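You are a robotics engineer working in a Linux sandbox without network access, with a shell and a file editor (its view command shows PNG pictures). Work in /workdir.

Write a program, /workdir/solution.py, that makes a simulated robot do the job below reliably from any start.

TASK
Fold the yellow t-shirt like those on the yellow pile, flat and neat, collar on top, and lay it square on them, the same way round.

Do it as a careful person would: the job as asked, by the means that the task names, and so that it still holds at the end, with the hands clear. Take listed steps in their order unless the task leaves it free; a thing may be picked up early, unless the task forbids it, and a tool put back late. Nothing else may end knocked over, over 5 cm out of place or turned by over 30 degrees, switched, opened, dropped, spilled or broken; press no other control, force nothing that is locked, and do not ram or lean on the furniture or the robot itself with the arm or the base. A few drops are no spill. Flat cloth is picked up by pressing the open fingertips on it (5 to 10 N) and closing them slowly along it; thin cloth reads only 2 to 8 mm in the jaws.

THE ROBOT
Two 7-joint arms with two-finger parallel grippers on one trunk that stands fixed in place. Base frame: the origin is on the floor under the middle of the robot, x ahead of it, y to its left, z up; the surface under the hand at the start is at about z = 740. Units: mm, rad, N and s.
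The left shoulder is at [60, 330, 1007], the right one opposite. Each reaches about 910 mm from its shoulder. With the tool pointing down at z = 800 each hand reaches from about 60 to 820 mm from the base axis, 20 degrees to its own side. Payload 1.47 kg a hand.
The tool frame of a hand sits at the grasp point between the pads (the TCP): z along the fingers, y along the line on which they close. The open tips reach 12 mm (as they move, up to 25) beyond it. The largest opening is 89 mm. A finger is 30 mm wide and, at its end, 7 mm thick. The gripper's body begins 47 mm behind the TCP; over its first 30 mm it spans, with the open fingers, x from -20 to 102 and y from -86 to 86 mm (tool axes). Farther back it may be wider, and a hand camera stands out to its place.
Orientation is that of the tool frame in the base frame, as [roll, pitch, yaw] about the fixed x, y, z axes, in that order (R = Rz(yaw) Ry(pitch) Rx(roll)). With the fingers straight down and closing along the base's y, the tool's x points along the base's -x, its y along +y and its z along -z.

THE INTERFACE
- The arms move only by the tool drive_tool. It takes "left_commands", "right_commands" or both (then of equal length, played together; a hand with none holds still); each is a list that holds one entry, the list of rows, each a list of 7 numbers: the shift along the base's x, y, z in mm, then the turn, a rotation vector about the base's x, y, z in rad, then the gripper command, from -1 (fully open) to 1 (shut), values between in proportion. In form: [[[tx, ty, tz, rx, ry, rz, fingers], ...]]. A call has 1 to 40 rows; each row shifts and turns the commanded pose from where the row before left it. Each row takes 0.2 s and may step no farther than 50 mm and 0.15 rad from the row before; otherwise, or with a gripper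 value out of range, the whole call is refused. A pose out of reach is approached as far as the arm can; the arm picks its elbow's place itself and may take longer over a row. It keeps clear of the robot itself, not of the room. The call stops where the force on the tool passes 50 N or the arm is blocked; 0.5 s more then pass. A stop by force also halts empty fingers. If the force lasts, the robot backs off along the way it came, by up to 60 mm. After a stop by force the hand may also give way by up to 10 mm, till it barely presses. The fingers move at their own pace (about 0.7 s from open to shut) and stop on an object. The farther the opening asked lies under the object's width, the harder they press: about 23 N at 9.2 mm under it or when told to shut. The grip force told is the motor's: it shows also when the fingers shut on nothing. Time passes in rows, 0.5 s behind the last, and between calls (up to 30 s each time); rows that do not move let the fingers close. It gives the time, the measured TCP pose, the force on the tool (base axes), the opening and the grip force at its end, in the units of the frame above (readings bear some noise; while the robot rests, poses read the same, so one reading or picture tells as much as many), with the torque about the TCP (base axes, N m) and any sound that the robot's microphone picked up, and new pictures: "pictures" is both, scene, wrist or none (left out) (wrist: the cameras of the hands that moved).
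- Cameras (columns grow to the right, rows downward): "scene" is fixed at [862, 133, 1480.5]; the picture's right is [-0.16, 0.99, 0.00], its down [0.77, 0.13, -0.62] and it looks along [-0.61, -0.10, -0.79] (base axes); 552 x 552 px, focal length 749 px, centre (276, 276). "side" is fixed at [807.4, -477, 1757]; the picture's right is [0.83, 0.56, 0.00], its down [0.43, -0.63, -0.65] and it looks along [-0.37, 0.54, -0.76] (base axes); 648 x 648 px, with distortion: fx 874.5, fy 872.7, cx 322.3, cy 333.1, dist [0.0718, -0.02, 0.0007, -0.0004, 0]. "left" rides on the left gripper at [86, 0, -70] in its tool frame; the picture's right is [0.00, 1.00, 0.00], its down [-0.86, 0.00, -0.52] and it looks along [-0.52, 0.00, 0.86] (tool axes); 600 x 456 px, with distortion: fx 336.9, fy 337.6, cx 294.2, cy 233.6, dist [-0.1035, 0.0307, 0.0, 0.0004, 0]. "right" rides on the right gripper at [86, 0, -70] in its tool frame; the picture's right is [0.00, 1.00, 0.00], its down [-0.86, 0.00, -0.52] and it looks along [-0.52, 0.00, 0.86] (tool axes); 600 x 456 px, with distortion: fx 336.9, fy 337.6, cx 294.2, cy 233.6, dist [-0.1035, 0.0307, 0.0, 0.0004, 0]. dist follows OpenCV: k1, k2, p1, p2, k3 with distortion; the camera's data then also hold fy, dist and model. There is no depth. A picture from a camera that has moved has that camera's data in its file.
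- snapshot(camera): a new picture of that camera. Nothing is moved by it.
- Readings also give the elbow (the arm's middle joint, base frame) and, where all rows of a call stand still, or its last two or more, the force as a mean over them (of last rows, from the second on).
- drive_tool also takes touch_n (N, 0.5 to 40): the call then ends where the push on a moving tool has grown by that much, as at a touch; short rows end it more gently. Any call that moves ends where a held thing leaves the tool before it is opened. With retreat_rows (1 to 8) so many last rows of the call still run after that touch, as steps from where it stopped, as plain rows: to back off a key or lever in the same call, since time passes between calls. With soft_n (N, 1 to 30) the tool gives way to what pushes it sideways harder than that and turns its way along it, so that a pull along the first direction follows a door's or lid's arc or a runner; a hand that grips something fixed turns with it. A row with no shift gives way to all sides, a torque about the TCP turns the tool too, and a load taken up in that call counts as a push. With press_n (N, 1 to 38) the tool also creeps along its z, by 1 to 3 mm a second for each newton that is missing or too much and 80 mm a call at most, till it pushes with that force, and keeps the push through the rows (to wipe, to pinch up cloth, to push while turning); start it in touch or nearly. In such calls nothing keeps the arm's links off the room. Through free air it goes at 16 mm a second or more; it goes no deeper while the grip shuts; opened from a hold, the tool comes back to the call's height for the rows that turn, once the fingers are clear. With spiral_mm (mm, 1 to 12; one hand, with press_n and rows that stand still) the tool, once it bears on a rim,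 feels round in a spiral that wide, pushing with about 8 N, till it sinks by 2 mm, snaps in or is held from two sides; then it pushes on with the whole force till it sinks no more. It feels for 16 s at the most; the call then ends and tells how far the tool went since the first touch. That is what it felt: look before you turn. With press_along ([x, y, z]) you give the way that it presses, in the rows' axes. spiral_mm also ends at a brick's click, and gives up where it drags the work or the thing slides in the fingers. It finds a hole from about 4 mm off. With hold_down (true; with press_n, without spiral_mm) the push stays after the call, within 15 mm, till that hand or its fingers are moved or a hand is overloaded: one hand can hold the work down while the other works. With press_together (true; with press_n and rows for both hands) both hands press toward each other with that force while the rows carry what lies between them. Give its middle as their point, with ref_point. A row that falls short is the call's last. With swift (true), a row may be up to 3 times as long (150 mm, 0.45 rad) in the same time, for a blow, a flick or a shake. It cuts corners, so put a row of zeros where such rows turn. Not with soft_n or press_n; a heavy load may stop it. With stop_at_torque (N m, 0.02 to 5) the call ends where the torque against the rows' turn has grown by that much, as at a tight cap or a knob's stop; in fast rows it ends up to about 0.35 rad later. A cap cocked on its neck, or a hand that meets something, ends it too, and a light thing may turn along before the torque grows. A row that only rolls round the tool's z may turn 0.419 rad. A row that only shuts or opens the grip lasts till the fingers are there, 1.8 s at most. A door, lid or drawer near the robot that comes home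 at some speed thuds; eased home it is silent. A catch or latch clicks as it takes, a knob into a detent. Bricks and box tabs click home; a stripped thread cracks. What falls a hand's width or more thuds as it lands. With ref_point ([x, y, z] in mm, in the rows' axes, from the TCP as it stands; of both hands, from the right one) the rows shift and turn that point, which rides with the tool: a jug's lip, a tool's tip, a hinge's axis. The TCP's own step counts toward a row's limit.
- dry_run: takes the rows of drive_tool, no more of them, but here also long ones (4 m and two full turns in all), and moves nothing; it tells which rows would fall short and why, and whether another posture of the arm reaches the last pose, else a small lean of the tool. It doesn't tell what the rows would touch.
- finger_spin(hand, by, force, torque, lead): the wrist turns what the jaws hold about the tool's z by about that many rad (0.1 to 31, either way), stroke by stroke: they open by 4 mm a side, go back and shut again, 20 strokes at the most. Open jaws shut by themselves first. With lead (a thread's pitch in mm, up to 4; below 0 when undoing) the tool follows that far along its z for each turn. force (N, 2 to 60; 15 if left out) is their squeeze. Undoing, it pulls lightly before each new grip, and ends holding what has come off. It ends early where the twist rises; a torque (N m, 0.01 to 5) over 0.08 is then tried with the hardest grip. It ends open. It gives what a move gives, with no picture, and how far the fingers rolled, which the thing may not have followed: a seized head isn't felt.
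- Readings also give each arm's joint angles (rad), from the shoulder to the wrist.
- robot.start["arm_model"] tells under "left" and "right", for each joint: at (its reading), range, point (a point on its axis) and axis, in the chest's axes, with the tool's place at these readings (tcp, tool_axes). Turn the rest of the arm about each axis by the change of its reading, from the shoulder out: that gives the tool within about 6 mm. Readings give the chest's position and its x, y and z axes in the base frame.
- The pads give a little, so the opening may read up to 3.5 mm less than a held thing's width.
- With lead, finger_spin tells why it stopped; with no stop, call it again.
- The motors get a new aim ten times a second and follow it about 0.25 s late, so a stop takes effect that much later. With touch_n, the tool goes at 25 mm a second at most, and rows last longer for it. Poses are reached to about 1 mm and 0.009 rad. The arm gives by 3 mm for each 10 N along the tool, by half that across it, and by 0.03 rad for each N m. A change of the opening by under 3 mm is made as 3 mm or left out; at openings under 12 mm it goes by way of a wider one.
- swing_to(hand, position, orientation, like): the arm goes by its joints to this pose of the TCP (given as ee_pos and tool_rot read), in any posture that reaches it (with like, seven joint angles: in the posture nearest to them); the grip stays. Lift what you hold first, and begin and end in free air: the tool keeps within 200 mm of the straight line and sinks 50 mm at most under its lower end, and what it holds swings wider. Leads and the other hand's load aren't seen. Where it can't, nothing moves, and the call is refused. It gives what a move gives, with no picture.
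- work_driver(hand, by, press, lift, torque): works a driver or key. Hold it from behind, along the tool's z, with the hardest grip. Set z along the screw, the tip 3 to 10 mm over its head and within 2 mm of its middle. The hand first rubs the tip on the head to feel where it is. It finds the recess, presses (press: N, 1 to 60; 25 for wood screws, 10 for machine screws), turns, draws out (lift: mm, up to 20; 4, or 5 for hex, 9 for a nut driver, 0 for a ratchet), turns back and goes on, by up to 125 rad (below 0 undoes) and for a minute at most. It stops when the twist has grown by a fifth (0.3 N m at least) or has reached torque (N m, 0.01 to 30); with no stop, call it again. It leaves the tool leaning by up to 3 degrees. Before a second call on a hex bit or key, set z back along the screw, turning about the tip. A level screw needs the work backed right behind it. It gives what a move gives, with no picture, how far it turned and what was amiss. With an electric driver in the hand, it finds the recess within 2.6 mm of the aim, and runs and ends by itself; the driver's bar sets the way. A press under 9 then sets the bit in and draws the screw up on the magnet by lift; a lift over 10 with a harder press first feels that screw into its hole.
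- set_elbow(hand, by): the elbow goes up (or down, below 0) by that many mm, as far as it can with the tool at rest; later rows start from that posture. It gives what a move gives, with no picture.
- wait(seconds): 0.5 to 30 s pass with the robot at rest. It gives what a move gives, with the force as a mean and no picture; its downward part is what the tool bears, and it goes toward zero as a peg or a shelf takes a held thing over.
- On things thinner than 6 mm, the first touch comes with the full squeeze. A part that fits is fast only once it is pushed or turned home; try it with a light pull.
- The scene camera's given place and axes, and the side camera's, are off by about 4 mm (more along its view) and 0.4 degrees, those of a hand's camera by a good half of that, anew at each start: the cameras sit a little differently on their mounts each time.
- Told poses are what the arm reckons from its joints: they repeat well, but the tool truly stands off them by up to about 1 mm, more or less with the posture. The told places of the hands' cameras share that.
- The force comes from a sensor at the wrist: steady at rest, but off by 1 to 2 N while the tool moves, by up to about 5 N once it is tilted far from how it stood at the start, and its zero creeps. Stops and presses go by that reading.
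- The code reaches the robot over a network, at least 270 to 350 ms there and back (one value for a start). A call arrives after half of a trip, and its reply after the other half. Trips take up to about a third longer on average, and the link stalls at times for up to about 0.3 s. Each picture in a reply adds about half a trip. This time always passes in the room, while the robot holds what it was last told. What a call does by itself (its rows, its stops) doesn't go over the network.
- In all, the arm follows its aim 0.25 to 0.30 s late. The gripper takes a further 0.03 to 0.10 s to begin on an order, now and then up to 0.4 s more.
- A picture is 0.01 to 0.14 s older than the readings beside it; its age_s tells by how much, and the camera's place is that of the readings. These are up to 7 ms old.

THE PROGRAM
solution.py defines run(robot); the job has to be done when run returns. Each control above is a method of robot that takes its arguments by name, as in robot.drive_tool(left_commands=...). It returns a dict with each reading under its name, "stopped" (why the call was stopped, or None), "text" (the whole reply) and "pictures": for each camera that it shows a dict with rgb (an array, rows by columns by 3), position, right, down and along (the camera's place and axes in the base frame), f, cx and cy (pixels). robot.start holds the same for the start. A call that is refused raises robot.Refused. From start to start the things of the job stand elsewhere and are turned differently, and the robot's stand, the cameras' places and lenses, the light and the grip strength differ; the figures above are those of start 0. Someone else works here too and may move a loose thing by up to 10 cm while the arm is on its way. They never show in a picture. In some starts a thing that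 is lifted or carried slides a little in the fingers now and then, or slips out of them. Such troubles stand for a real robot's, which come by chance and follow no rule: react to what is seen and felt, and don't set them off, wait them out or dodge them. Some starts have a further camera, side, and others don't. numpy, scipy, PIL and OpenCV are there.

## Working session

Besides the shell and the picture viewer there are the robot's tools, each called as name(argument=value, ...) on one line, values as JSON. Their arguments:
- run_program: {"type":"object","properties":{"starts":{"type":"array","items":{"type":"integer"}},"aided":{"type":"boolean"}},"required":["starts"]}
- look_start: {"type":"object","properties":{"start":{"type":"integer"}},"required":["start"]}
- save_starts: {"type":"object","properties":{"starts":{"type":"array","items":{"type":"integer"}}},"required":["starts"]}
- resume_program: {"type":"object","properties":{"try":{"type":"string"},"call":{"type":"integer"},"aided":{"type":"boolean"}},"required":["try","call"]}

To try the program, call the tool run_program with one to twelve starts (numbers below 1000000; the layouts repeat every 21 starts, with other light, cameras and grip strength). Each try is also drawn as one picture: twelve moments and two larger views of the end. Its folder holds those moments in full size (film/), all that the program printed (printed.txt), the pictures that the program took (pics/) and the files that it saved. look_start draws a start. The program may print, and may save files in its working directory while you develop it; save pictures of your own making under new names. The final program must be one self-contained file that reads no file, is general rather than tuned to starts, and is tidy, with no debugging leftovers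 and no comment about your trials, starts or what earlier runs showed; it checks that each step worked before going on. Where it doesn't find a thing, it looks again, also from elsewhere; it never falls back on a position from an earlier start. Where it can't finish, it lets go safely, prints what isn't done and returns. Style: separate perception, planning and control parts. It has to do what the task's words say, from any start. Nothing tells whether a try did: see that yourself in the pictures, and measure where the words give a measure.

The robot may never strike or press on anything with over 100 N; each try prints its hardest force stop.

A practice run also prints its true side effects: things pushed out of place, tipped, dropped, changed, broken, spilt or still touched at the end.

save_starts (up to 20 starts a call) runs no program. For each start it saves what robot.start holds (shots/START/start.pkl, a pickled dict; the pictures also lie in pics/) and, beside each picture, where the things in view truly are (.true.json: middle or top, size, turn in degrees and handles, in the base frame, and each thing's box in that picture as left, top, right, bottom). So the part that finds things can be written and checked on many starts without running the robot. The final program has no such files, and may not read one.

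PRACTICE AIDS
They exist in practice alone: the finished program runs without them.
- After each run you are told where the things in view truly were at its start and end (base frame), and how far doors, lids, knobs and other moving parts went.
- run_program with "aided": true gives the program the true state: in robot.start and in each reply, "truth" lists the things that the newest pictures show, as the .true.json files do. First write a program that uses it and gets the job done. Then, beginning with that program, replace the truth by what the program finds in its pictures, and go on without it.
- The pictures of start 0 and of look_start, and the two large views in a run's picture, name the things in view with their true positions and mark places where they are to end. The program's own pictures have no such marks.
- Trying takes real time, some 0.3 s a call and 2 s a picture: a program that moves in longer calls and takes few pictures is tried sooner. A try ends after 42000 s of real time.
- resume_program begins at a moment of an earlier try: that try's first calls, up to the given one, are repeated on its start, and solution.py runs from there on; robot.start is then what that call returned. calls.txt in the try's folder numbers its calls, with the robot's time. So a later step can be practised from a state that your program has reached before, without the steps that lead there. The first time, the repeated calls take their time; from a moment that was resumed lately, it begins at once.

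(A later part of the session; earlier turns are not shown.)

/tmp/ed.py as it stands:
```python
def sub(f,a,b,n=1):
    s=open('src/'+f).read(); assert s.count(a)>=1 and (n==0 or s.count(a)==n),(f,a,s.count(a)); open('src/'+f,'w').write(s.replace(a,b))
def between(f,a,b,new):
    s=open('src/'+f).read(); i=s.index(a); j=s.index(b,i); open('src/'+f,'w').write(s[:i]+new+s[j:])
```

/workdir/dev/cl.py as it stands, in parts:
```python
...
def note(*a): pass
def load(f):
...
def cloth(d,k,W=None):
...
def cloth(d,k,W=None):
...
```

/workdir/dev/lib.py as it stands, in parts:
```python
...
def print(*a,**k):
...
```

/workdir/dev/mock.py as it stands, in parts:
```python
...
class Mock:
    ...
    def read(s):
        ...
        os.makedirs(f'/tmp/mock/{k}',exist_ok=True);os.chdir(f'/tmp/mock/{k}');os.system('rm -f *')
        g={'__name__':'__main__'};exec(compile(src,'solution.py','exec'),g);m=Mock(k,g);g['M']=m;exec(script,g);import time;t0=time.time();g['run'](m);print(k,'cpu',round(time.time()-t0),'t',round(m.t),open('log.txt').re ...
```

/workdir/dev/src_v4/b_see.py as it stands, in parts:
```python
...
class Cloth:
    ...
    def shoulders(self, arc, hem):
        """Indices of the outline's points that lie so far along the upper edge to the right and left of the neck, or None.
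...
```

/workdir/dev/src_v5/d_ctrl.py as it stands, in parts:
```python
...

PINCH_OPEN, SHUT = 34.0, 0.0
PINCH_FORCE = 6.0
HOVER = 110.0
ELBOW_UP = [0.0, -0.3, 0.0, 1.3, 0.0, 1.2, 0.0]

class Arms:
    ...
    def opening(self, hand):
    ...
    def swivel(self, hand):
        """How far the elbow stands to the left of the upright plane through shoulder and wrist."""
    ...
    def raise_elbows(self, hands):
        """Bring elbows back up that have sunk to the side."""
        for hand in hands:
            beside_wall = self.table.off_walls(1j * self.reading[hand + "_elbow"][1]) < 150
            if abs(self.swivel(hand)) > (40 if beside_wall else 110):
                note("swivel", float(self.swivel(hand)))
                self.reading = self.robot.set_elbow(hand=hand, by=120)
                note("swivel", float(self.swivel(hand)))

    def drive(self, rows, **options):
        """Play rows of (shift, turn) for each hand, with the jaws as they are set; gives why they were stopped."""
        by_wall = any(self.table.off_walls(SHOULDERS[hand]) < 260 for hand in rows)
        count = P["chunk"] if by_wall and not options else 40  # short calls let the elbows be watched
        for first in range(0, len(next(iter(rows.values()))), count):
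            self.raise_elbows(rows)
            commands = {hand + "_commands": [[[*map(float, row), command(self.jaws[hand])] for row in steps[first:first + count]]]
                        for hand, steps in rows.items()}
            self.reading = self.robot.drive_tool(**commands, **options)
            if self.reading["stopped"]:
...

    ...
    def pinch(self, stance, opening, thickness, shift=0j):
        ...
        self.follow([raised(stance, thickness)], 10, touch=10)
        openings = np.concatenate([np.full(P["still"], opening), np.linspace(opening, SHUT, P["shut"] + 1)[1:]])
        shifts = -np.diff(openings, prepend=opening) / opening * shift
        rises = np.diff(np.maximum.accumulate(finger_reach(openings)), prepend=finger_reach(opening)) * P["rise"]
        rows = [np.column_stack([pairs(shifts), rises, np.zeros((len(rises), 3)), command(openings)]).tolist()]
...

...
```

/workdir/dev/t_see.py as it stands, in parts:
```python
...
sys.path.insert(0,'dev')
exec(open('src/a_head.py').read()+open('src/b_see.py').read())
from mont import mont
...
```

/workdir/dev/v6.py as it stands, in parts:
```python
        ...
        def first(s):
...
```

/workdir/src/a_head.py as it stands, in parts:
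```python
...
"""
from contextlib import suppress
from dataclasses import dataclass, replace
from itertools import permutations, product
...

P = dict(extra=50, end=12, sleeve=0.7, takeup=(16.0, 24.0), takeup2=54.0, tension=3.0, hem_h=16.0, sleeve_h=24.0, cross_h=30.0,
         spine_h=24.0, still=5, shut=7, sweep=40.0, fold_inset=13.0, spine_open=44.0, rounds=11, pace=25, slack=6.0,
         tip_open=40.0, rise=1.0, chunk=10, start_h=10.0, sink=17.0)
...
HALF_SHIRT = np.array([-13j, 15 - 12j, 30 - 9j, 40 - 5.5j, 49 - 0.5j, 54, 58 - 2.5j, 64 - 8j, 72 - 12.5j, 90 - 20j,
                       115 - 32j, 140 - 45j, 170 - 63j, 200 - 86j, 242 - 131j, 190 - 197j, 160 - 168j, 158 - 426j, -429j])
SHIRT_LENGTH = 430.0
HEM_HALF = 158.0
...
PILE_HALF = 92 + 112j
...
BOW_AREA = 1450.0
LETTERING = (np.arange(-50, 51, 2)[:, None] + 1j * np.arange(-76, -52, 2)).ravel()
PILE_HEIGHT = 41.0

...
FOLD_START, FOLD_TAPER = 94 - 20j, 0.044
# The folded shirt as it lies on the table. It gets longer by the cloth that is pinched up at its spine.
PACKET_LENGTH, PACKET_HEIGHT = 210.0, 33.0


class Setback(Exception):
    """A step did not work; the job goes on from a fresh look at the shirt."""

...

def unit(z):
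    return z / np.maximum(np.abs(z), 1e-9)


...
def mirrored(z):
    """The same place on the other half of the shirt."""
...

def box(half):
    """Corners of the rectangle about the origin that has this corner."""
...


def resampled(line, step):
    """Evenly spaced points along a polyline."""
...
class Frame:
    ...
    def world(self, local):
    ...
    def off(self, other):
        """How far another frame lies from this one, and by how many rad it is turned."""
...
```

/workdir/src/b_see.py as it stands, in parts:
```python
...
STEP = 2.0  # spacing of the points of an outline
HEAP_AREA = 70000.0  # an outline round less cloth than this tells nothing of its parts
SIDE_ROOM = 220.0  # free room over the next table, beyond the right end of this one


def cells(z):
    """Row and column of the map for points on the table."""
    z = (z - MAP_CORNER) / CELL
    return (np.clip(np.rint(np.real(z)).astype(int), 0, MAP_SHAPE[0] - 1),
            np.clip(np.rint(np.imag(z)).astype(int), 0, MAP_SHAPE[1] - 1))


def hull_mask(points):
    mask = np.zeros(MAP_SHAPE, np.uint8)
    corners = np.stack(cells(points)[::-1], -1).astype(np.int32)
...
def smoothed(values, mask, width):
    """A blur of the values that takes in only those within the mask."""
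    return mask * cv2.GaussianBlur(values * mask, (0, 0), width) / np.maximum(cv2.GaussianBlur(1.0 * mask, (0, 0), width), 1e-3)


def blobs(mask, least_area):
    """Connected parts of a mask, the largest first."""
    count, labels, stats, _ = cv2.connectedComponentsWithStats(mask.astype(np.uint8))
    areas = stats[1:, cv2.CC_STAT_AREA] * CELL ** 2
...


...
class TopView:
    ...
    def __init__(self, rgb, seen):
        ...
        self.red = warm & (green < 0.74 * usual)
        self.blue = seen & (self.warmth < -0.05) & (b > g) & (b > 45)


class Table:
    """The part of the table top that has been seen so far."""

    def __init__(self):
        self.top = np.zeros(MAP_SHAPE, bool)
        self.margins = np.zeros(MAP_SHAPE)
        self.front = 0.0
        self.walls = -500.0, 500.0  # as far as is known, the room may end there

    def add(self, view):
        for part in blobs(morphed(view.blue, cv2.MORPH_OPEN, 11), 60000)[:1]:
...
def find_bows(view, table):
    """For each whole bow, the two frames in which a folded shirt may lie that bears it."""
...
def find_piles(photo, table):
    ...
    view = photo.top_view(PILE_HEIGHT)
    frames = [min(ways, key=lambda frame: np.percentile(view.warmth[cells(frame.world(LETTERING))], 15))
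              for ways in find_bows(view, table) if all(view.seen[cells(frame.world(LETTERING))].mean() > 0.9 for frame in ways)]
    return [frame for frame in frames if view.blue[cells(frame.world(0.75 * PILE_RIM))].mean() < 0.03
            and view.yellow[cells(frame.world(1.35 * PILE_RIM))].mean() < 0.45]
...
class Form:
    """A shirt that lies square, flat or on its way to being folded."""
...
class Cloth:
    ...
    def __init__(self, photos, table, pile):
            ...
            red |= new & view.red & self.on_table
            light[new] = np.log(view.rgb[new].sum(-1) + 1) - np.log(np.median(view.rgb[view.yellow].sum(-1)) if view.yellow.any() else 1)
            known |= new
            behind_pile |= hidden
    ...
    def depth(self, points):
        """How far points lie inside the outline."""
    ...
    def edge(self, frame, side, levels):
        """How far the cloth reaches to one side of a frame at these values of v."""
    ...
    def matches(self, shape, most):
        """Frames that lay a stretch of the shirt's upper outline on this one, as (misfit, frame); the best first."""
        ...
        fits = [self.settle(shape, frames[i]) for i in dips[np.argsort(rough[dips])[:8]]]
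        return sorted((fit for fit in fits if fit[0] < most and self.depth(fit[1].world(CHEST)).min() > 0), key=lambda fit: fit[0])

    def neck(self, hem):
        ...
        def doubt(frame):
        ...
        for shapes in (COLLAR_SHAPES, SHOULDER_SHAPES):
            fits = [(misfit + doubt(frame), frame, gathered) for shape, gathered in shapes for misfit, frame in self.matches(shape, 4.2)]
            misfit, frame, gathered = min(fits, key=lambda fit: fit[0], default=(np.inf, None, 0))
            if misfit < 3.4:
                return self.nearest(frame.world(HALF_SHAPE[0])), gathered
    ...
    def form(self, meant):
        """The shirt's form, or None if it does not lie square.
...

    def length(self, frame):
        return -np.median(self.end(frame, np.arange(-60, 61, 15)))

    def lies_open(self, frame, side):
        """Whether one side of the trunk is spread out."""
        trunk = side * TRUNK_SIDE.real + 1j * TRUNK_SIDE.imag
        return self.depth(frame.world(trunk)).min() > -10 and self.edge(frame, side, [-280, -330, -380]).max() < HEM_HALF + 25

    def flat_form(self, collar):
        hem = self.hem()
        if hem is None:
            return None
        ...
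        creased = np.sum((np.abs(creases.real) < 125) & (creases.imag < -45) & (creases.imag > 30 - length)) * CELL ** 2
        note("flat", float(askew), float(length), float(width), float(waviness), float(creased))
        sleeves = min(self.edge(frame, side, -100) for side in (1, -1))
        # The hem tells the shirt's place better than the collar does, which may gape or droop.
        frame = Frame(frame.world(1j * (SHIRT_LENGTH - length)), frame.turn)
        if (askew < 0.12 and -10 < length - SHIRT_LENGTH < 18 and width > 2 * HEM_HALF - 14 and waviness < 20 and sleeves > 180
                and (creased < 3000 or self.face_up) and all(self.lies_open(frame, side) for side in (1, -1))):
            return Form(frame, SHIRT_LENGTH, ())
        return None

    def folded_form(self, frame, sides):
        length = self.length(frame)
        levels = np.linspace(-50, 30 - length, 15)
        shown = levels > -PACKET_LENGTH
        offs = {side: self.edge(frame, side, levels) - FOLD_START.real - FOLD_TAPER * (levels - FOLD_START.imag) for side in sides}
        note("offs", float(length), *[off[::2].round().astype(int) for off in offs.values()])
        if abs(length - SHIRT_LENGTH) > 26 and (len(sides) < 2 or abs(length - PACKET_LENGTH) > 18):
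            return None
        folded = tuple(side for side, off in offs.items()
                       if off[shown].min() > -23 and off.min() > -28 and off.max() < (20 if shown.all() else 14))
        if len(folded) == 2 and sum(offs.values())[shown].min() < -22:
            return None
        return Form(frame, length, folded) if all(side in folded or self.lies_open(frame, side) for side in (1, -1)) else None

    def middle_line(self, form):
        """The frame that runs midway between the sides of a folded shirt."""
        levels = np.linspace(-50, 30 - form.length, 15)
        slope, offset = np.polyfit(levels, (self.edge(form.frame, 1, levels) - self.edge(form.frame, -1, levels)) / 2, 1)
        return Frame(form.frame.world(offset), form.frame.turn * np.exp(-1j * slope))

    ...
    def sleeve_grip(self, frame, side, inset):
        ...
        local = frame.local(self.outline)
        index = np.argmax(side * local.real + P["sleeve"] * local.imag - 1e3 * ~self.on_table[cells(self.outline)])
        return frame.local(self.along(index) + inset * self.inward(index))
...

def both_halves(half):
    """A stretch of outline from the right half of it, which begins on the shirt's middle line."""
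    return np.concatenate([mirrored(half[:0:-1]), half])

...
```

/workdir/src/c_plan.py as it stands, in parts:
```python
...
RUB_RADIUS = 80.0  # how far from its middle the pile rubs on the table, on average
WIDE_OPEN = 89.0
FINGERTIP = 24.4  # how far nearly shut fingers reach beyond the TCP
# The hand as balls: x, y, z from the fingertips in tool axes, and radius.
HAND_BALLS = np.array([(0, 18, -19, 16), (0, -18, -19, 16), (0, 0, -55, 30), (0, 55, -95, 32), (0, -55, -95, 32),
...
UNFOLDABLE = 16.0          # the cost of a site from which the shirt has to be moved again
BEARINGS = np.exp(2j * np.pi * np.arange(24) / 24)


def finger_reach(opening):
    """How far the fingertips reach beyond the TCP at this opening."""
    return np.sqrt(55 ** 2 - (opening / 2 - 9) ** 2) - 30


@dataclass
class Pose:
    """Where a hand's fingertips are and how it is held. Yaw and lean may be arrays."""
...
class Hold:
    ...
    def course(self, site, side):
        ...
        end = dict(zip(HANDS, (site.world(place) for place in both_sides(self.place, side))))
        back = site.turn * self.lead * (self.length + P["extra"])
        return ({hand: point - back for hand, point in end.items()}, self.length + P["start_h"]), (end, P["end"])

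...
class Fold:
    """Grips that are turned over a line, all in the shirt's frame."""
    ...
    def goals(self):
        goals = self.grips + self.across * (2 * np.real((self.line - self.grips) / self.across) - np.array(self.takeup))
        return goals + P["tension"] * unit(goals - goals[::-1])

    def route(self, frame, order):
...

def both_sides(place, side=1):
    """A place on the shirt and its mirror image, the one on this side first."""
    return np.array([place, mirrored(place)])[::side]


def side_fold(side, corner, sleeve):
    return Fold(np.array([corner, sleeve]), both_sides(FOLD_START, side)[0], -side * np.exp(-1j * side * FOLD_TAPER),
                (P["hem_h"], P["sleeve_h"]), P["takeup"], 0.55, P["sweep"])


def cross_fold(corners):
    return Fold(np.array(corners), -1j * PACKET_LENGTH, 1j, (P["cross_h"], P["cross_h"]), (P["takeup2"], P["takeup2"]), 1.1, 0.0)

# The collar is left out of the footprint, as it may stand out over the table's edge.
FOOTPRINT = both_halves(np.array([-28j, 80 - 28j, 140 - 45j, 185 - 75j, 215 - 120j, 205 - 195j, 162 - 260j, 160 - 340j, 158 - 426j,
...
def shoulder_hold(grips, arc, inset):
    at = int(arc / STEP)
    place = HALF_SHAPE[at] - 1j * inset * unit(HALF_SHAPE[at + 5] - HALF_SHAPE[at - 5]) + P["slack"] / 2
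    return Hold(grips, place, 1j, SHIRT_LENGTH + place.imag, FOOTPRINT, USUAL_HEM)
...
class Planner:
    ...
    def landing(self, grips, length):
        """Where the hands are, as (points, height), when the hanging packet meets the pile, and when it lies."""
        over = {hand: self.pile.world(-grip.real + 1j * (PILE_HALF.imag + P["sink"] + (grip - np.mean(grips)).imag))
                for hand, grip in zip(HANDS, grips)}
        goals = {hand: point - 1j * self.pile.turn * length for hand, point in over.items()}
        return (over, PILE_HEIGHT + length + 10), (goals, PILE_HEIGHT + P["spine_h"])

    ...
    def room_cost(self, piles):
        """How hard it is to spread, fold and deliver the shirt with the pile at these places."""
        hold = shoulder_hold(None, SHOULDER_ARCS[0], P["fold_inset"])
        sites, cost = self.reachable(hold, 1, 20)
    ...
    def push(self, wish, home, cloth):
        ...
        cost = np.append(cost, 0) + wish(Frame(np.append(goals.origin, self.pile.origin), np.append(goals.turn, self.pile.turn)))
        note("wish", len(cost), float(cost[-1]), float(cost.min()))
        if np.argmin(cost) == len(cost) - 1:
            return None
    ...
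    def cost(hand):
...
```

```bash
cd /workdir; cat > /tmp/pd3.py <<'E'
import pickle,numpy as np,cv2
o=[x for x in pickle.load(open('/tmp/piles.pkl','rb')) if x[1]>350]
G=np.arange(-100,101,2)[None,:]+1j*np.arange(124,-125,-2)[:,None]
def feats(rgb):
    r,g,b=np.moveaxis(rgb,-1,0)+1
    return dict(warm=(r-b)/(r+b),rgb2=np.log(np.maximum(r+g-2*b,1)),rb=np.log(np.maximum(r-b,1)))
F=[feats(x[2]) for x in o]
res=[]
for u0,u1 in [(-15,35),(-15,25),(-20,20),(-25,25),(-10,30),(-30,30),(-45,55)]:
 for v0,v1 in [(-60,-46),(-58,-44),(-56,-44),(-58,-40),(-56,-48),(-54,-40)]:
  m=(G.real>=u0)&(G.real<=u1)&(G.imag>=v0)&(G.imag<=v1);f=m[::-1,::-1]
  ok=[i for i,x in enumerate(o) if x[3][m].mean()>.9 and x[3][f].mean()>.9]
  for nm,fn in dict(sdwarm=lambda a,m:a['warm'][m].std(),sd2=lambda a,m:a['rgb2'][m].std(),sdrb=lambda a,m:a['rb'][m].std(),mw=lambda a,m:-a['warm'][m].mean(),pw=lambda a,m:-np.percentile(a['warm'][m],10),comb=lambda a,m:a['rgb2'][m].std()-2*a['warm'][m].mean()).items():
    d=np.array([fn(F[i],m)-fn(F[i],f) for i in ok]);res.append((d.min()/np.median(d),d.mean()/d.std(),nm,(u0,u1,v0,v1),np.median(d)))
for r in sorted(res,reverse=True)[:14]: print(r)
for nm in('sdwarm','mw','pw'): print([r for r in sorted(res,reverse=True) if r[2]==nm][0])
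E
python /tmp/pd3.py
```

```text
(np.float32(0.69328475), np.float32(9.797108), 'comb', (-15, 25, -56, -48), np.float32(0.26021177))
(np.float32(0.6858295), np.float32(9.242075), 'comb', (-15, 35, -56, -48), np.float32(0.21617591))
(np.float32(0.6824999), np.float32(9.598233), 'comb', (-20, 20, -56, -48), np.float32(0.26307565))
(np.float32(0.67721254), np.float32(9.44492), 'comb', (-25, 25, -56, -48), np.float32(0.2376787))
(np.float32(0.6761927), np.float32(9.20186), 'comb', (-10, 30, -56, -48), np.float32(0.21625957))
(np.float32(0.66945314), np.float32(8.847068), 'comb', (-30, 30, -56, -48), np.float32(0.20704943))
(np.float32(0.65260535), np.float32(7.8632007), 'comb', (-20, 20, -56, -44), np.float32(0.20771098))
(np.float32(0.6472163), np.float32(7.922197), 'comb', (-15, 25, -56, -44), np.float32(0.210908))
(np.float32(0.63520724), np.float32(8.466806), 'comb', (-20, 20, -60, -46), np.float32(0.22134513))
(np.float32(0.63312066), np.float32(7.6320825), 'comb', (-10, 30, -56, -44), np.float32(0.17837268))
(np.float32(0.6297901), np.float32(7.834116), 'comb', (-20, 20, -58, -44), np.float32(0.20432061))
(np.float32(0.6292522), np.float32(7.8976073), 'comb', (-15, 25, -58, -44), np.float32(0.2040785))
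(np.float32(0.6253082), np.float32(8.456454), 'comb', (-15, 25, -60, -46), np.float32(0.22063684))
(np.float32(0.62118894), np.float32(7.451575), 'comb', (-15, 35, -58, -44), np.float32(0.17755774))
(np.float32(-0.66422755), np.float32(1.7498314), 'sdwarm', (-20, 20, -56, -48), np.float32(0.026418375))
(np.float32(0.55406004), np.float32(5.6433945), 'mw', (-20, 20, -56, -48), np.float32(0.0666461))
(np.float32(0.39104804), np.float32(5.5480137), 'pw', (-20, 20, -56, -48), np.float32(0.10753247))
```

```bash
cd /workdir; ls runs/022_start25 runs/022_start25/film | head -150 | tr '\n' ' '; grep -h "TRUTH\|^ *top " runs/022_*/log.txt; head -20 runs/022_start25/calls.txt; ls runs/022_start25/pics | head; cat $(ls runs/022_start25/pics/*.json | sed -n 6p)
```

```text
runs/022_start25: calls.txt film film.png log.txt p01_left.pkl p02_right.pkl p03_right.pkl p04_left.pkl p05_right.pkl p06_left.pkl p07_left.pkl p08_right.pkl p09_right.pkl p10_left.pkl p11_left.pkl p12_right.pkl p13_right.pkl p14_left.pkl p15_left.pkl p16_right.pkl p17_right.pkl p18_left.pkl p19_left.pkl p20_right.pkl p21_right.pkl p22_left.pkl p23_left.pkl p24_right.pkl p25_right.pkl p26_left.pkl p27_left.pkl p28_right.pkl p29_right.pkl p30_left.pkl p31_left.pkl p32_right.pkl p33_right.pkl p34_left.pkl p35_left.pkl p36_right.pkl p37_right.pkl p38_left.pkl p39_left.pkl p40_right.pkl p41_right.pkl p42_left.pkl p43_left.pkl p44_right.pkl p45_left.pkl p46_right.pkl p47_right.pkl p48_scene.pkl p49_right.pkl p50_right.pkl pics printed.txt solution.py  runs/022_start25/film: 00_0s.png 01_25s.png 02_55s.png 03_83s.png 04_109s.png 05_140s.png 06_195s.png 07_246s.png 08_312s.png 09_392s.png 10_489s.png 11_574s.png   top (12,26) -0.53 [388.00 0.00 0.00 0.00]
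TRUTH corners (103,107) (-79,117) (-80,-101) (87,-96) own (-69,75) (54,71) (57,45) (-82,52) neck (10,118) top 819.00
  top (12,11) -7.31 [516.00 72.00 0.00 0.00]
TRUTH corners (103,87) (-81,105) (-85,-98) (77,-112) own (-51,67) (44,58) (77,17) (30,42) neck (16,102) top 824.00
  top (3,12) 6.41 [2040.00 748.00 132.00 0.00]
TRUTH corners (103,105) (-79,101) (-76,-120) (85,-108) own (-47,56) (69,57) (102,31) (7,28) neck (-1,114) top 819.00
  top (-1,23) 6.50 [2052.00 1252.00 372.00 20.00]
TRUTH corners (86,112) (-90,112) (-68,-125) (82,-118) own (-39,43) (38,19) (47,32) (-72,46) neck (-12,116) top 818.00
  top (7,11) 1.79 [148.00 0.00 0.00 0.00]
TRUTH corners (89,103) (-75,107) (-82,-98) (78,-114) own (-18,72) (29,56) (51,35) (-57,26) neck (-1,105) top 821.00
  top (6,10) -3.69 [1992.00 544.00 0.00 0.00]
TRUTH corners (107,89) (-88,95) (-84,-123) (76,-119) own (-38,53) (32,50) (-17,59) (-94,38) neck (-2,105) top 815.00
  top (5,20) -1.93 [112.00 12.00 0.00 0.00]
TRUTH corners (-74,112) (-82,-95) (81,-97) (91,108) own (-51,78) (26,61) (71,52) (-53,63) neck (18,118) top 822.00
  top (31,28) -4.55 [948.00 364.00 8.00 0.00]
TRUTH corners (97,107) (-72,112) (-71,-104) (88,-114) own (-44,69) (36,59) (67,16) (-46,62) neck (36,115) top 822.00
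  top (16,17) 0.24 [12.00 0.00 0.00 0.00]
TRUTH corners (89,98) (-72,105) (-74,-108) (76,-114) own (-20,60) (26,58) (39,-12) (-59,35) neck (20,102) top 830.00
1 3.6 s swing_to
2 7.2 s swing_to
3 7.5 s snapshot
4 8.0 s snapshot
5 11.6 s drive_tool
6 13.5 s drive_tool
7 13.8 s snapshot
8 17.3 s drive_tool
9 19.3 s drive_tool
10 19.6 s snapshot
11 23.5 s drive_tool
12 25.0 s drive_tool
13 26.8 s drive_tool
14 31.4 s drive_tool
15 42.0 s drive_tool
16 44.4 s drive_tool
17 48.1 s drive_tool
18 49.2 s drive_tool
19 49.5 s snapshot
20 52.8 s drive_tool
000_left.json
000_left.png
000_right.json
000_right.png
000_scene.json
000_scene.png
000_side.json
000_side.png
004_left.json
004_left.png
{"position": [541.8, -290.4, 1310.7], "right": [0.0809, -0.9967, -0.0027], "down": [-0.9765, -0.0798, 0.2001], "along": [-0.1997, -0.0135, -0.9798], "f": 336.9, "cx": 294.2, "cy": 233.6, "fy": 337.6, "dist": [-0.1035, 0.0307, 0.0, 0.0004, 0], "model": "radial", "age_s": 0.019}
```

View /workdir/runs/022_start25/film.png

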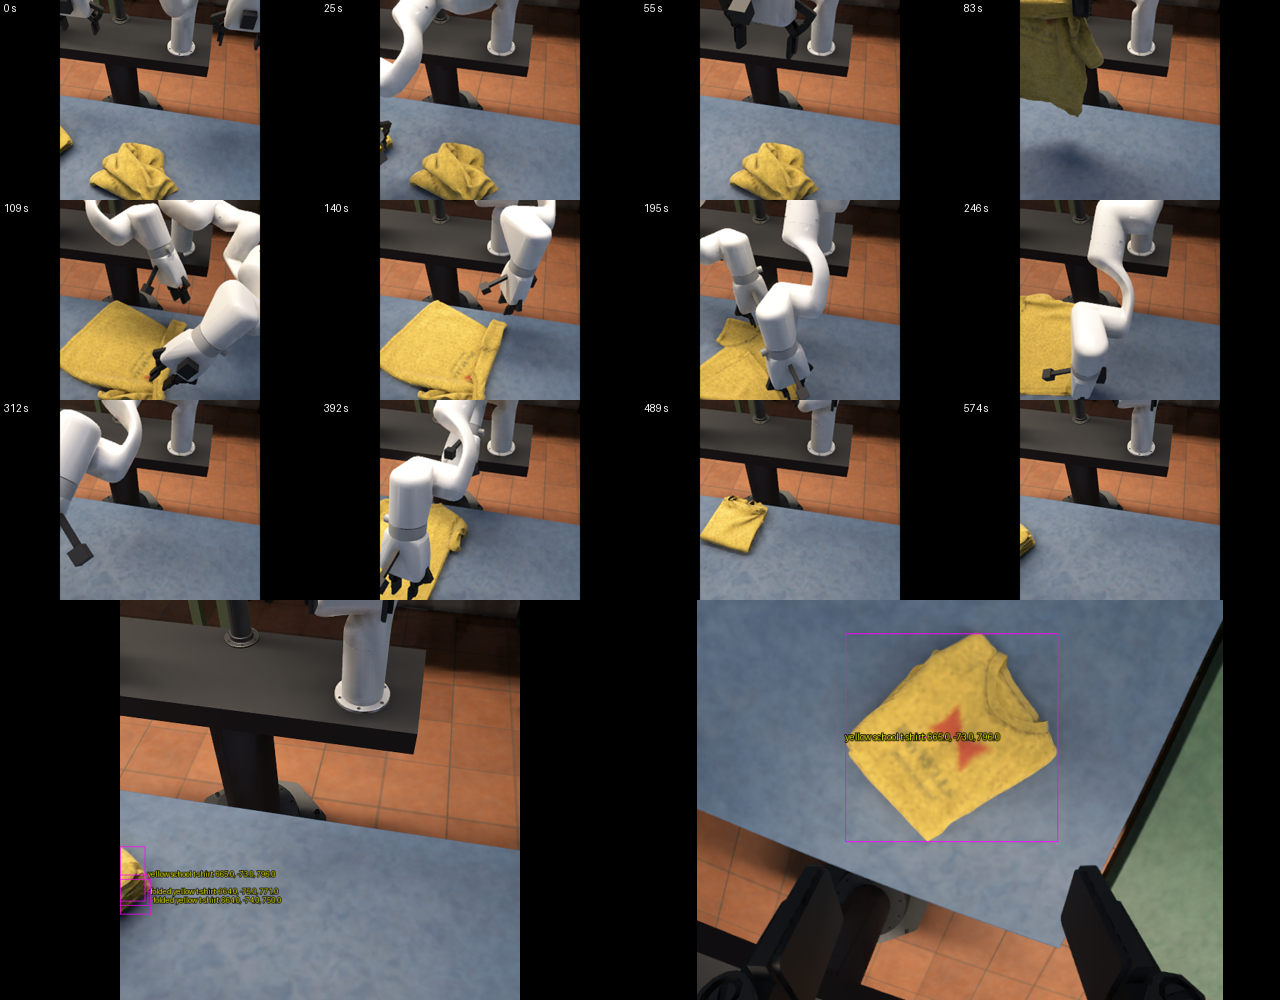

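```bash
cd /workdir; cp -r src dev/src_v6; cat > /tmp/e1.py <<'E'
exec(open('/tmp/ed.py').read())
A,B,C,D,J='a_head.py','b_see.py','c_plan.py','d_ctrl.py','e_job.py'
# ---------------- head
between(A,'P = dict(','HANDS =','')
sub(A,'from contextlib import suppress\n','import time\nfrom contextlib import suppress\n')
sub(A,'''LETTERING = (np.arange(-50, 51, 2)[:, None] + 1j * np.arange(-76, -52, 2)).ravel()
''','''LETTERING = (np.arange(-25, 16, 2)[:, None] + 1j * np.arange(-67, -58, 2)).ravel()  # its boldest part
''')
sub(A,'''PACKET_LENGTH, PACKET_HEIGHT = 210.0, 33.0
''','''PACKET_LENGTH, PACKET_HEIGHT = 210.0, 33.0

WIDE_OPEN = 89.0
FINGERTIP = 24.4  # how far nearly shut fingers reach beyond the TCP
''')
sub(A,'''def unit(z):''','''def finger_reach(opening):
    """How far the fingertips reach beyond the TCP at this opening."""
    return np.sqrt(55 ** 2 - (opening / 2 - 9) ** 2) - 30


def unit(z):''')
sub(A,'''def box(half):''','''def both_sides(place, side=1):
    """A place on the shirt and its mirror image, the one on this side first."""
    return np.array([place, mirrored(place)])[::side]


def both_halves(half):
    """A stretch of outline from the right half of it, which begins on the shirt's middle line."""
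    return np.concatenate([mirrored(half[:0:-1]), half])


def box(half):''')
# ---------------- perception
s=open('src/'+B).read(); i=s.index('\n\ndef both_halves'); open('src/'+B,'w').write(s[:i])
sub(B,'''SIDE_ROOM = 220.0  # free room over the next table, beyond the right end of this one
''','''SIDE_ROOM = 220.0  # free room over the next table, beyond the right end of this one

PILE_RIM = resampled(np.append(box(PILE_HALF), PILE_HALF), 4)
HALF_SHAPE = resampled(HALF_SHIRT, STEP)
COLLAR_SHAPE = both_halves(HALF_SHAPE[:43])
# Shapes by which the neck is found, each with the length of edge that is gathered up on either side of its middle.
COLLAR_SHAPES = [(both_halves(HALF_SHAPE[lost:43 + lost // 2] - HALF_SHAPE[lost].real), STEP * lost) for lost in (0, 4, 8)]
SHOULDER_SHAPES = [(HALF_SHAPE[12:185], 0.0), (mirrored(HALF_SHAPE[184:11:-1]), 0.0)]
# Places that the cloth covers below a true collar, and all down one side of a trunk that lies open.
CHEST = both_halves(np.array([-190j, 50 - 170j, 60 - 110j, 55 - 60j]))
TRUNK_SIDE = np.array([-15j, 50 - 3j, 90 - 21j, 120 - 38j, 138 - 80j, 142 - 170j, 140 - 250j, 138 - 330j, 130 - 395j])
''')
sub(B,'''    return mask * cv2.GaussianBlur(values * mask, (0, 0), width) / np.maximum(cv2.GaussianBlur(1.0 * mask, (0, 0), width), 1e-3)
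''','''    weights = np.maximum(cv2.GaussianBlur(1.0 * mask, (0, 0), width), 1e-3)
    return mask * cv2.GaussianBlur(values * mask, (0, 0), width) / weights
''')
sub(B,'count, labels, stats, _ =','_, labels, stats, _ =')
sub(B,'''        self.blue = seen & (self.warmth < -0.05) & (b > g) & (b > 45)
''','''        self.blue = seen & (self.warmth < -0.05) & (b > g) & (b > 45)

    def brightness(self):
        """The logarithm of the brightness, as compared with that of the cloth."""
        total = self.rgb.sum(-1) + 1
        return np.log(total / (np.median(total[self.yellow]) if self.yellow.any() else 1))

    def lettering(self, frame):
        """How clearly grey letters show where a folded shirt in this frame has them."""
        at = cells(frame.world(LETTERING))
        r, g, b = self.rgb[at].T
        return np.std(np.log(np.maximum(r + g - 2 * b, 1))) - 2 * self.warmth[at].mean()
''')
between(B,'    frames = [min(ways, key=lambda frame: np.percentile','    return [frame for frame in frames if view.blue','''    frames = [max(ways, key=view.lettering) for ways in find_bows(view, table)
              if all(view.seen[cells(frame.world(LETTERING))].all() for frame in ways)]
''')
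between(B,'            light[new] = np.log','            known |= new','''            light[new] = view.brightness()[new]
''')
sub(B,'''        return sorted((fit for fit in fits if fit[0] < most and self.depth(fit[1].world(CHEST)).min() > 0), key=lambda fit: fit[0])
''','''        fits = [(misfit, frame) for misfit, frame in fits if misfit < most and self.depth(frame.world(CHEST)).min() > 0]
        return sorted(fits, key=lambda fit: fit[0])
''')
sub(B,'''            fits = [(misfit + doubt(frame), frame, gathered) for shape, gathered in shapes for misfit, frame in self.matches(shape, 4.2)]
''','''            fits = [(misfit + doubt(frame), frame, gathered)
                    for shape, gathered in shapes for misfit, frame in self.matches(shape, 4.2)]
''')
sub(B,'''        return self.depth(frame.world(trunk)).min() > -10 and self.edge(frame, side, [-280, -330, -380]).max() < HEM_HALF + 25
''','''        widest = self.edge(frame, side, [-280, -330, -380]).max()
        return self.depth(frame.world(trunk)).min() > -10 and widest < HEM_HALF + 25
''')
sub(B,'''    def flat_form(self, collar):
''','''    def flat_form(self, collar):
        """The form of a shirt with this collar if it lies flat enough to be folded, or None."""
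''')
sub(B,'''        note("flat", float(askew), float(length), float(width), float(waviness), float(creased))
''','')
sub(B,'''        if (askew < 0.12 and -10 < length - SHIRT_LENGTH < 18 and width > 2 * HEM_HALF - 14 and waviness < 20 and sleeves > 180
                and (creased < 3000 or self.face_up) and all(self.lies_open(frame, side) for side in (1, -1))):
            return Form(frame, SHIRT_LENGTH, ())
        return None
''','''        square = askew < 0.12 and waviness < 20
        full_size = -10 < length - SHIRT_LENGTH < 18 and width > 2 * HEM_HALF - 14 and sleeves > 180
        smooth = (creased < 3000 or self.face_up) and all(self.lies_open(frame, side) for side in (1, -1))
        return Form(frame, SHIRT_LENGTH, ()) if square and full_size and smooth else None
''')
between(B,'    def folded_form(self, frame, sides):','    def middle_line','''    def folded_form(self, frame, sides):
        """The form of a shirt in this frame if each of these sides is neatly folded in or still lies open, or None."""
        length = self.length(frame)
        if abs(length - SHIRT_LENGTH) > 26 and (len(sides) < 2 or abs(length - PACKET_LENGTH) > 18):
            return None
        levels = np.linspace(-50, 30 - length, 15)
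        shown = levels > -PACKET_LENGTH  # the part that ends on top
        line = FOLD_START.real + FOLD_TAPER * (levels - FOLD_START.imag)
        offs = {side: self.edge(frame, side, levels) - line for side in sides}
        folded = tuple(side for side, off in offs.items() if off[shown].min() > -23 and off.min() > -28 and off.max() < 21)
        if len(folded) == 2 and sum(offs.values())[shown].min() < -22:
            return None
        if not all(side in folded or self.lies_open(frame, side) for side in (1, -1)):
            return None
        return Form(frame, length, folded)

''')
sub(B,'''        slope, offset = np.polyfit(levels, (self.edge(form.frame, 1, levels) - self.edge(form.frame, -1, levels)) / 2, 1)
''','''        middles = (self.edge(form.frame, 1, levels) - self.edge(form.frame, -1, levels)) / 2
        slope, offset = np.polyfit(levels, middles, 1)
''')
sub(B,'P["sleeve"]','0.7')
sub(B,'''    def length(self, frame):
''','''    def length(self, frame):
        """How far the middle of the cloth reaches below a frame's origin."""
''')
# ---------------- planning
sub(C,'''WIDE_OPEN = 89.0
FINGERTIP = 24.4  # how far nearly shut fingers reach beyond the TCP
''','')
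between(C,'def finger_reach','@dataclass\nclass Pose','')
between(C,'def both_sides','def side_fold','')
sub(C,'''BEARINGS = np.exp(2j * np.pi * np.arange(24) / 24)
''','''BEARINGS = np.exp(2j * np.pi * np.arange(24) / 24)

INSET = 13.0         # how far inside its edge the cloth is pinched
DRAG = 50.0          # how far the shirt is drawn on over the table once it has all come down, to smooth it
STROKE = 40.0        # how far the opened fingers stroke out the pleat that they held
SPINE_HEIGHT = 24.0  # of the fingertips over the pile when they let the folded shirt go
OVERSHOOT = 17.0     # how far beyond the pile's collar end the hanging shirt comes down, as it creeps after the hands
''')
sub(C,'P["extra"]','DRAG')
sub(C,'self.length + P["start_h"]), (end, P["end"])','self.length + 10), (end, 12.0)')
sub(C,'''        return goals + P["tension"] * unit(goals - goals[::-1])
''','''        return goals + 3 * unit(goals - goals[::-1])  # a little farther apart, to keep the edge taut
''')
between(C,'def side_fold','# The collar is left out','''def side_fold(side, corner, sleeve, second=False):
    """The fold of one side, held by the hem's corner and the sleeve."""
    fold = Fold(grips=np.array([corner, sleeve]), line=both_sides(FOLD_START, side)[0],
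                across=-side * np.exp(-1j * side * FOLD_TAPER), layers=(16.0, 24.0), takeup=(16.0, 24.0), askew=0.55,
                stroke=STROKE)
    if second:  # a stroke far beyond the middle would push the first sleeve out again
        fold.stroke = np.clip(np.min(side * fold.goals().real) + STROKE, 0, STROKE)
    return fold


def cross_fold(corners):
    """The fold that lays the hem on the shoulders."""
    return Fold(grips=np.array(corners), line=-1j * PACKET_LENGTH, across=1j, layers=(30.0, 30.0), takeup=(52.0, 52.0),
                askew=1.1, stroke=0.0)


''')
sub(C,' + P["slack"] / 2',' + 3')
sub(C,'P["sink"]','OVERSHOOT');sub(C,'P["spine_h"]','SPINE_HEIGHT');sub(C,'P["fold_inset"]','INSET')
sub(C,'''        note("wish", len(cost), float(cost[-1]), float(cost.min()))
''','')
# ---------------- control
sub(D,'''PINCH_OPEN, SHUT = 34.0, 0.0
PINCH_FORCE = 6.0
HOVER = 110.0
''','''PINCH_OPEN, HEAP_OPEN, SPINE_OPEN, SHUT = 34.0, 40.0, 44.0, 0.0  # openings of the jaws
PINCH_FORCE = 6.0
PRESS_ROWS, SHUT_ROWS = 5, 7  # how long a pinch presses first, and how long it takes to shut
HOVER = 110.0
''')
sub(D,'''                note("swivel", float(self.swivel(hand)))
''','',2)
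sub(D,'P["chunk"]','10')
sub(D,'np.full(P["still"], opening), np.linspace(opening, SHUT, P["shut"] + 1)','np.full(PRESS_ROWS, opening), np.linspace(opening, SHUT, SHUT_ROWS + 1)')
sub(D,' * P["rise"]','')
E
python /tmp/e1.py; awk 'length>125{print FILENAME":"FNR": "length}' src/*.py | wc -l; awk 'length>125{print FILENAME":"FNR": "$0}' src/[a-d]*.py
```

```text
32
src/c_plan.py:74:     twist, bend, roll = np.arccos(np.clip([dot(np.cross(aside, along), hinge), dot(forearm, along), dot(aside, axes[..., 0])], -1, 1))
src/c_plan.py:162:         return ([self.pose(hand, 0, 35)] + [self.pose(hand, share) for share in np.linspace(0, 1, count)] + [self.pose(hand, 1, 25)])
src/c_plan.py:182: FOOTPRINT = both_halves(np.array([-28j, 80 - 28j, 140 - 45j, 185 - 75j, 215 - 120j, 205 - 195j, 162 - 260j, 160 - 340j, 158 - 426j,
src/c_plan.py:186: USUAL_FOLDS = [side_fold(side, side * 145 - 408j, side * 195 - 115j) for side in (1, -1)] + [cross_fold(both_sides(62 - 415j))]
src/c_plan.py:204:     outline = np.array([25j, half / 2 + 25j, half + 35 + 25j, half + 10 - 100j, half + 0.55 * end, 120 + end, end, 90 - 170j])
src/c_plan.py:221:         return np.sqrt(sum(np.maximum(part, 0) ** 2 for part in over)) + np.minimum(np.maximum(np.maximum(*over[:2]), over[2]), 0)
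src/c_plan.py:227:                 + 1.5 * penalty(-np.hypot(distance, 0.7 * height), -420, -290) + penalty(-np.real(point) - 0.1 * height, -300, -225) + penalty(-self.table.off_walls(point), -170, -100))
src/c_plan.py:231:         twist = penalty(np.abs(np.angle((left - right) / 1j)), 0.5, 1.95) * (220 / np.clip(np.abs(left - right), 140, 300)) ** 2
src/c_plan.py:261:         """A place with room for the shirt that both hands reach, and this one with ease; clear of the pile's way to a frame."""
src/c_plan.py:276:         room = np.min([by_pile, heights - RADII, np.abs(points - MAST) - MAST_RADIUS - RADII, self.table.off_walls(points) - WALL_RADII], 0)
src/c_plan.py:316:                 cost = (0.8 * np.angle(twists) ** 2 + 0.3 * np.abs(yaw - stance[hand].yaw * turn) ** 2 + 0.6 * np.abs(lean - kept) ** 2
src/c_plan.py:342:         sites = frame_grid(np.arange(self.table.front - 20, 930, step), np.arange(-600, 720, step), np.radians(np.arange(0, 360, step / 2)))
src/c_plan.py:355:             return shunned + 2 * sum(np.minimum(self.reach_cost(hand, middle), 3) + penalty(np.abs(middle - SHOULDERS[hand]), 500, 1500)
src/c_plan.py:403:                     best = cheapest([best, (cost + effort, site, stances[0], stances[1:-len(descent)], stances[-len(descent):])])
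src/c_plan.py:410:         for cost, site, side, _ in sorted((way for side in (1, -1) for way in self.sites(hold, side, ORDERS[0])), key=lambda way: way[0]):
src/c_plan.py:467:         good = good[np.argsort(cost[good])[np.unique(np.geomspace(1, len(good), 400).astype(int)) - 1]] if len(good) else good
src/c_plan.py:469:         room = [np.min(cost[good] + Planner(self.table, piles[i]).pile_cost(covered), initial=2 * UNFOLDABLE) for i in range(len(piles.turn))]
src/c_plan.py:477:             cost = (penalty(np.abs(out), 660, 750) + self.reach_cost(hand, pose.point) + penalty(np.abs(np.angle(pose.yaw / out)), 1.6, 2.65)
src/c_plan.py:501:         cost = np.append(cost, 0) + wish(Frame(np.append(goals.origin, self.pile.origin), np.append(goals.turn, self.pile.turn)))
src/c_plan.py:519:         frame = Frame(middles[0] + share * (middles[1] - middles[0]), np.exp(1j * angle * share) * (1 + share * (growth - 1)))
src/d_ctrl.py:84:             commands = {hand + "_commands": [[[*map(float, row), command(self.jaws[hand])] for row in steps[first:first + count]]]
src/d_ctrl.py:99:             count = max(int(np.ceil(max(np.linalg.norm(shifts[hand]) / pace, np.linalg.norm(turns[hand]) / 0.14, 0.1))) for hand in now)
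src/d_ctrl.py:145:         self.reading = self.robot.drive_tool(**{hand + "_commands": rows for hand in stance}, press_n=PINCH_FORCE, press_along=[0, 0, -1])
src/d_ctrl.py:160:             self.follow([raised(stance, by, away * max(stroke + on, half)) for by, on in ((2, 0), (30, 8), (HOVER, 8))], [12, 20, 45])
src/d_ctrl.py:181:                     self.follow([raised({hand: pose}, 25), raised({hand: pose}, HOVER + 20 - pose.height, 25 * unit(SHOULDERS[hand] - pose.point))], 20)
```

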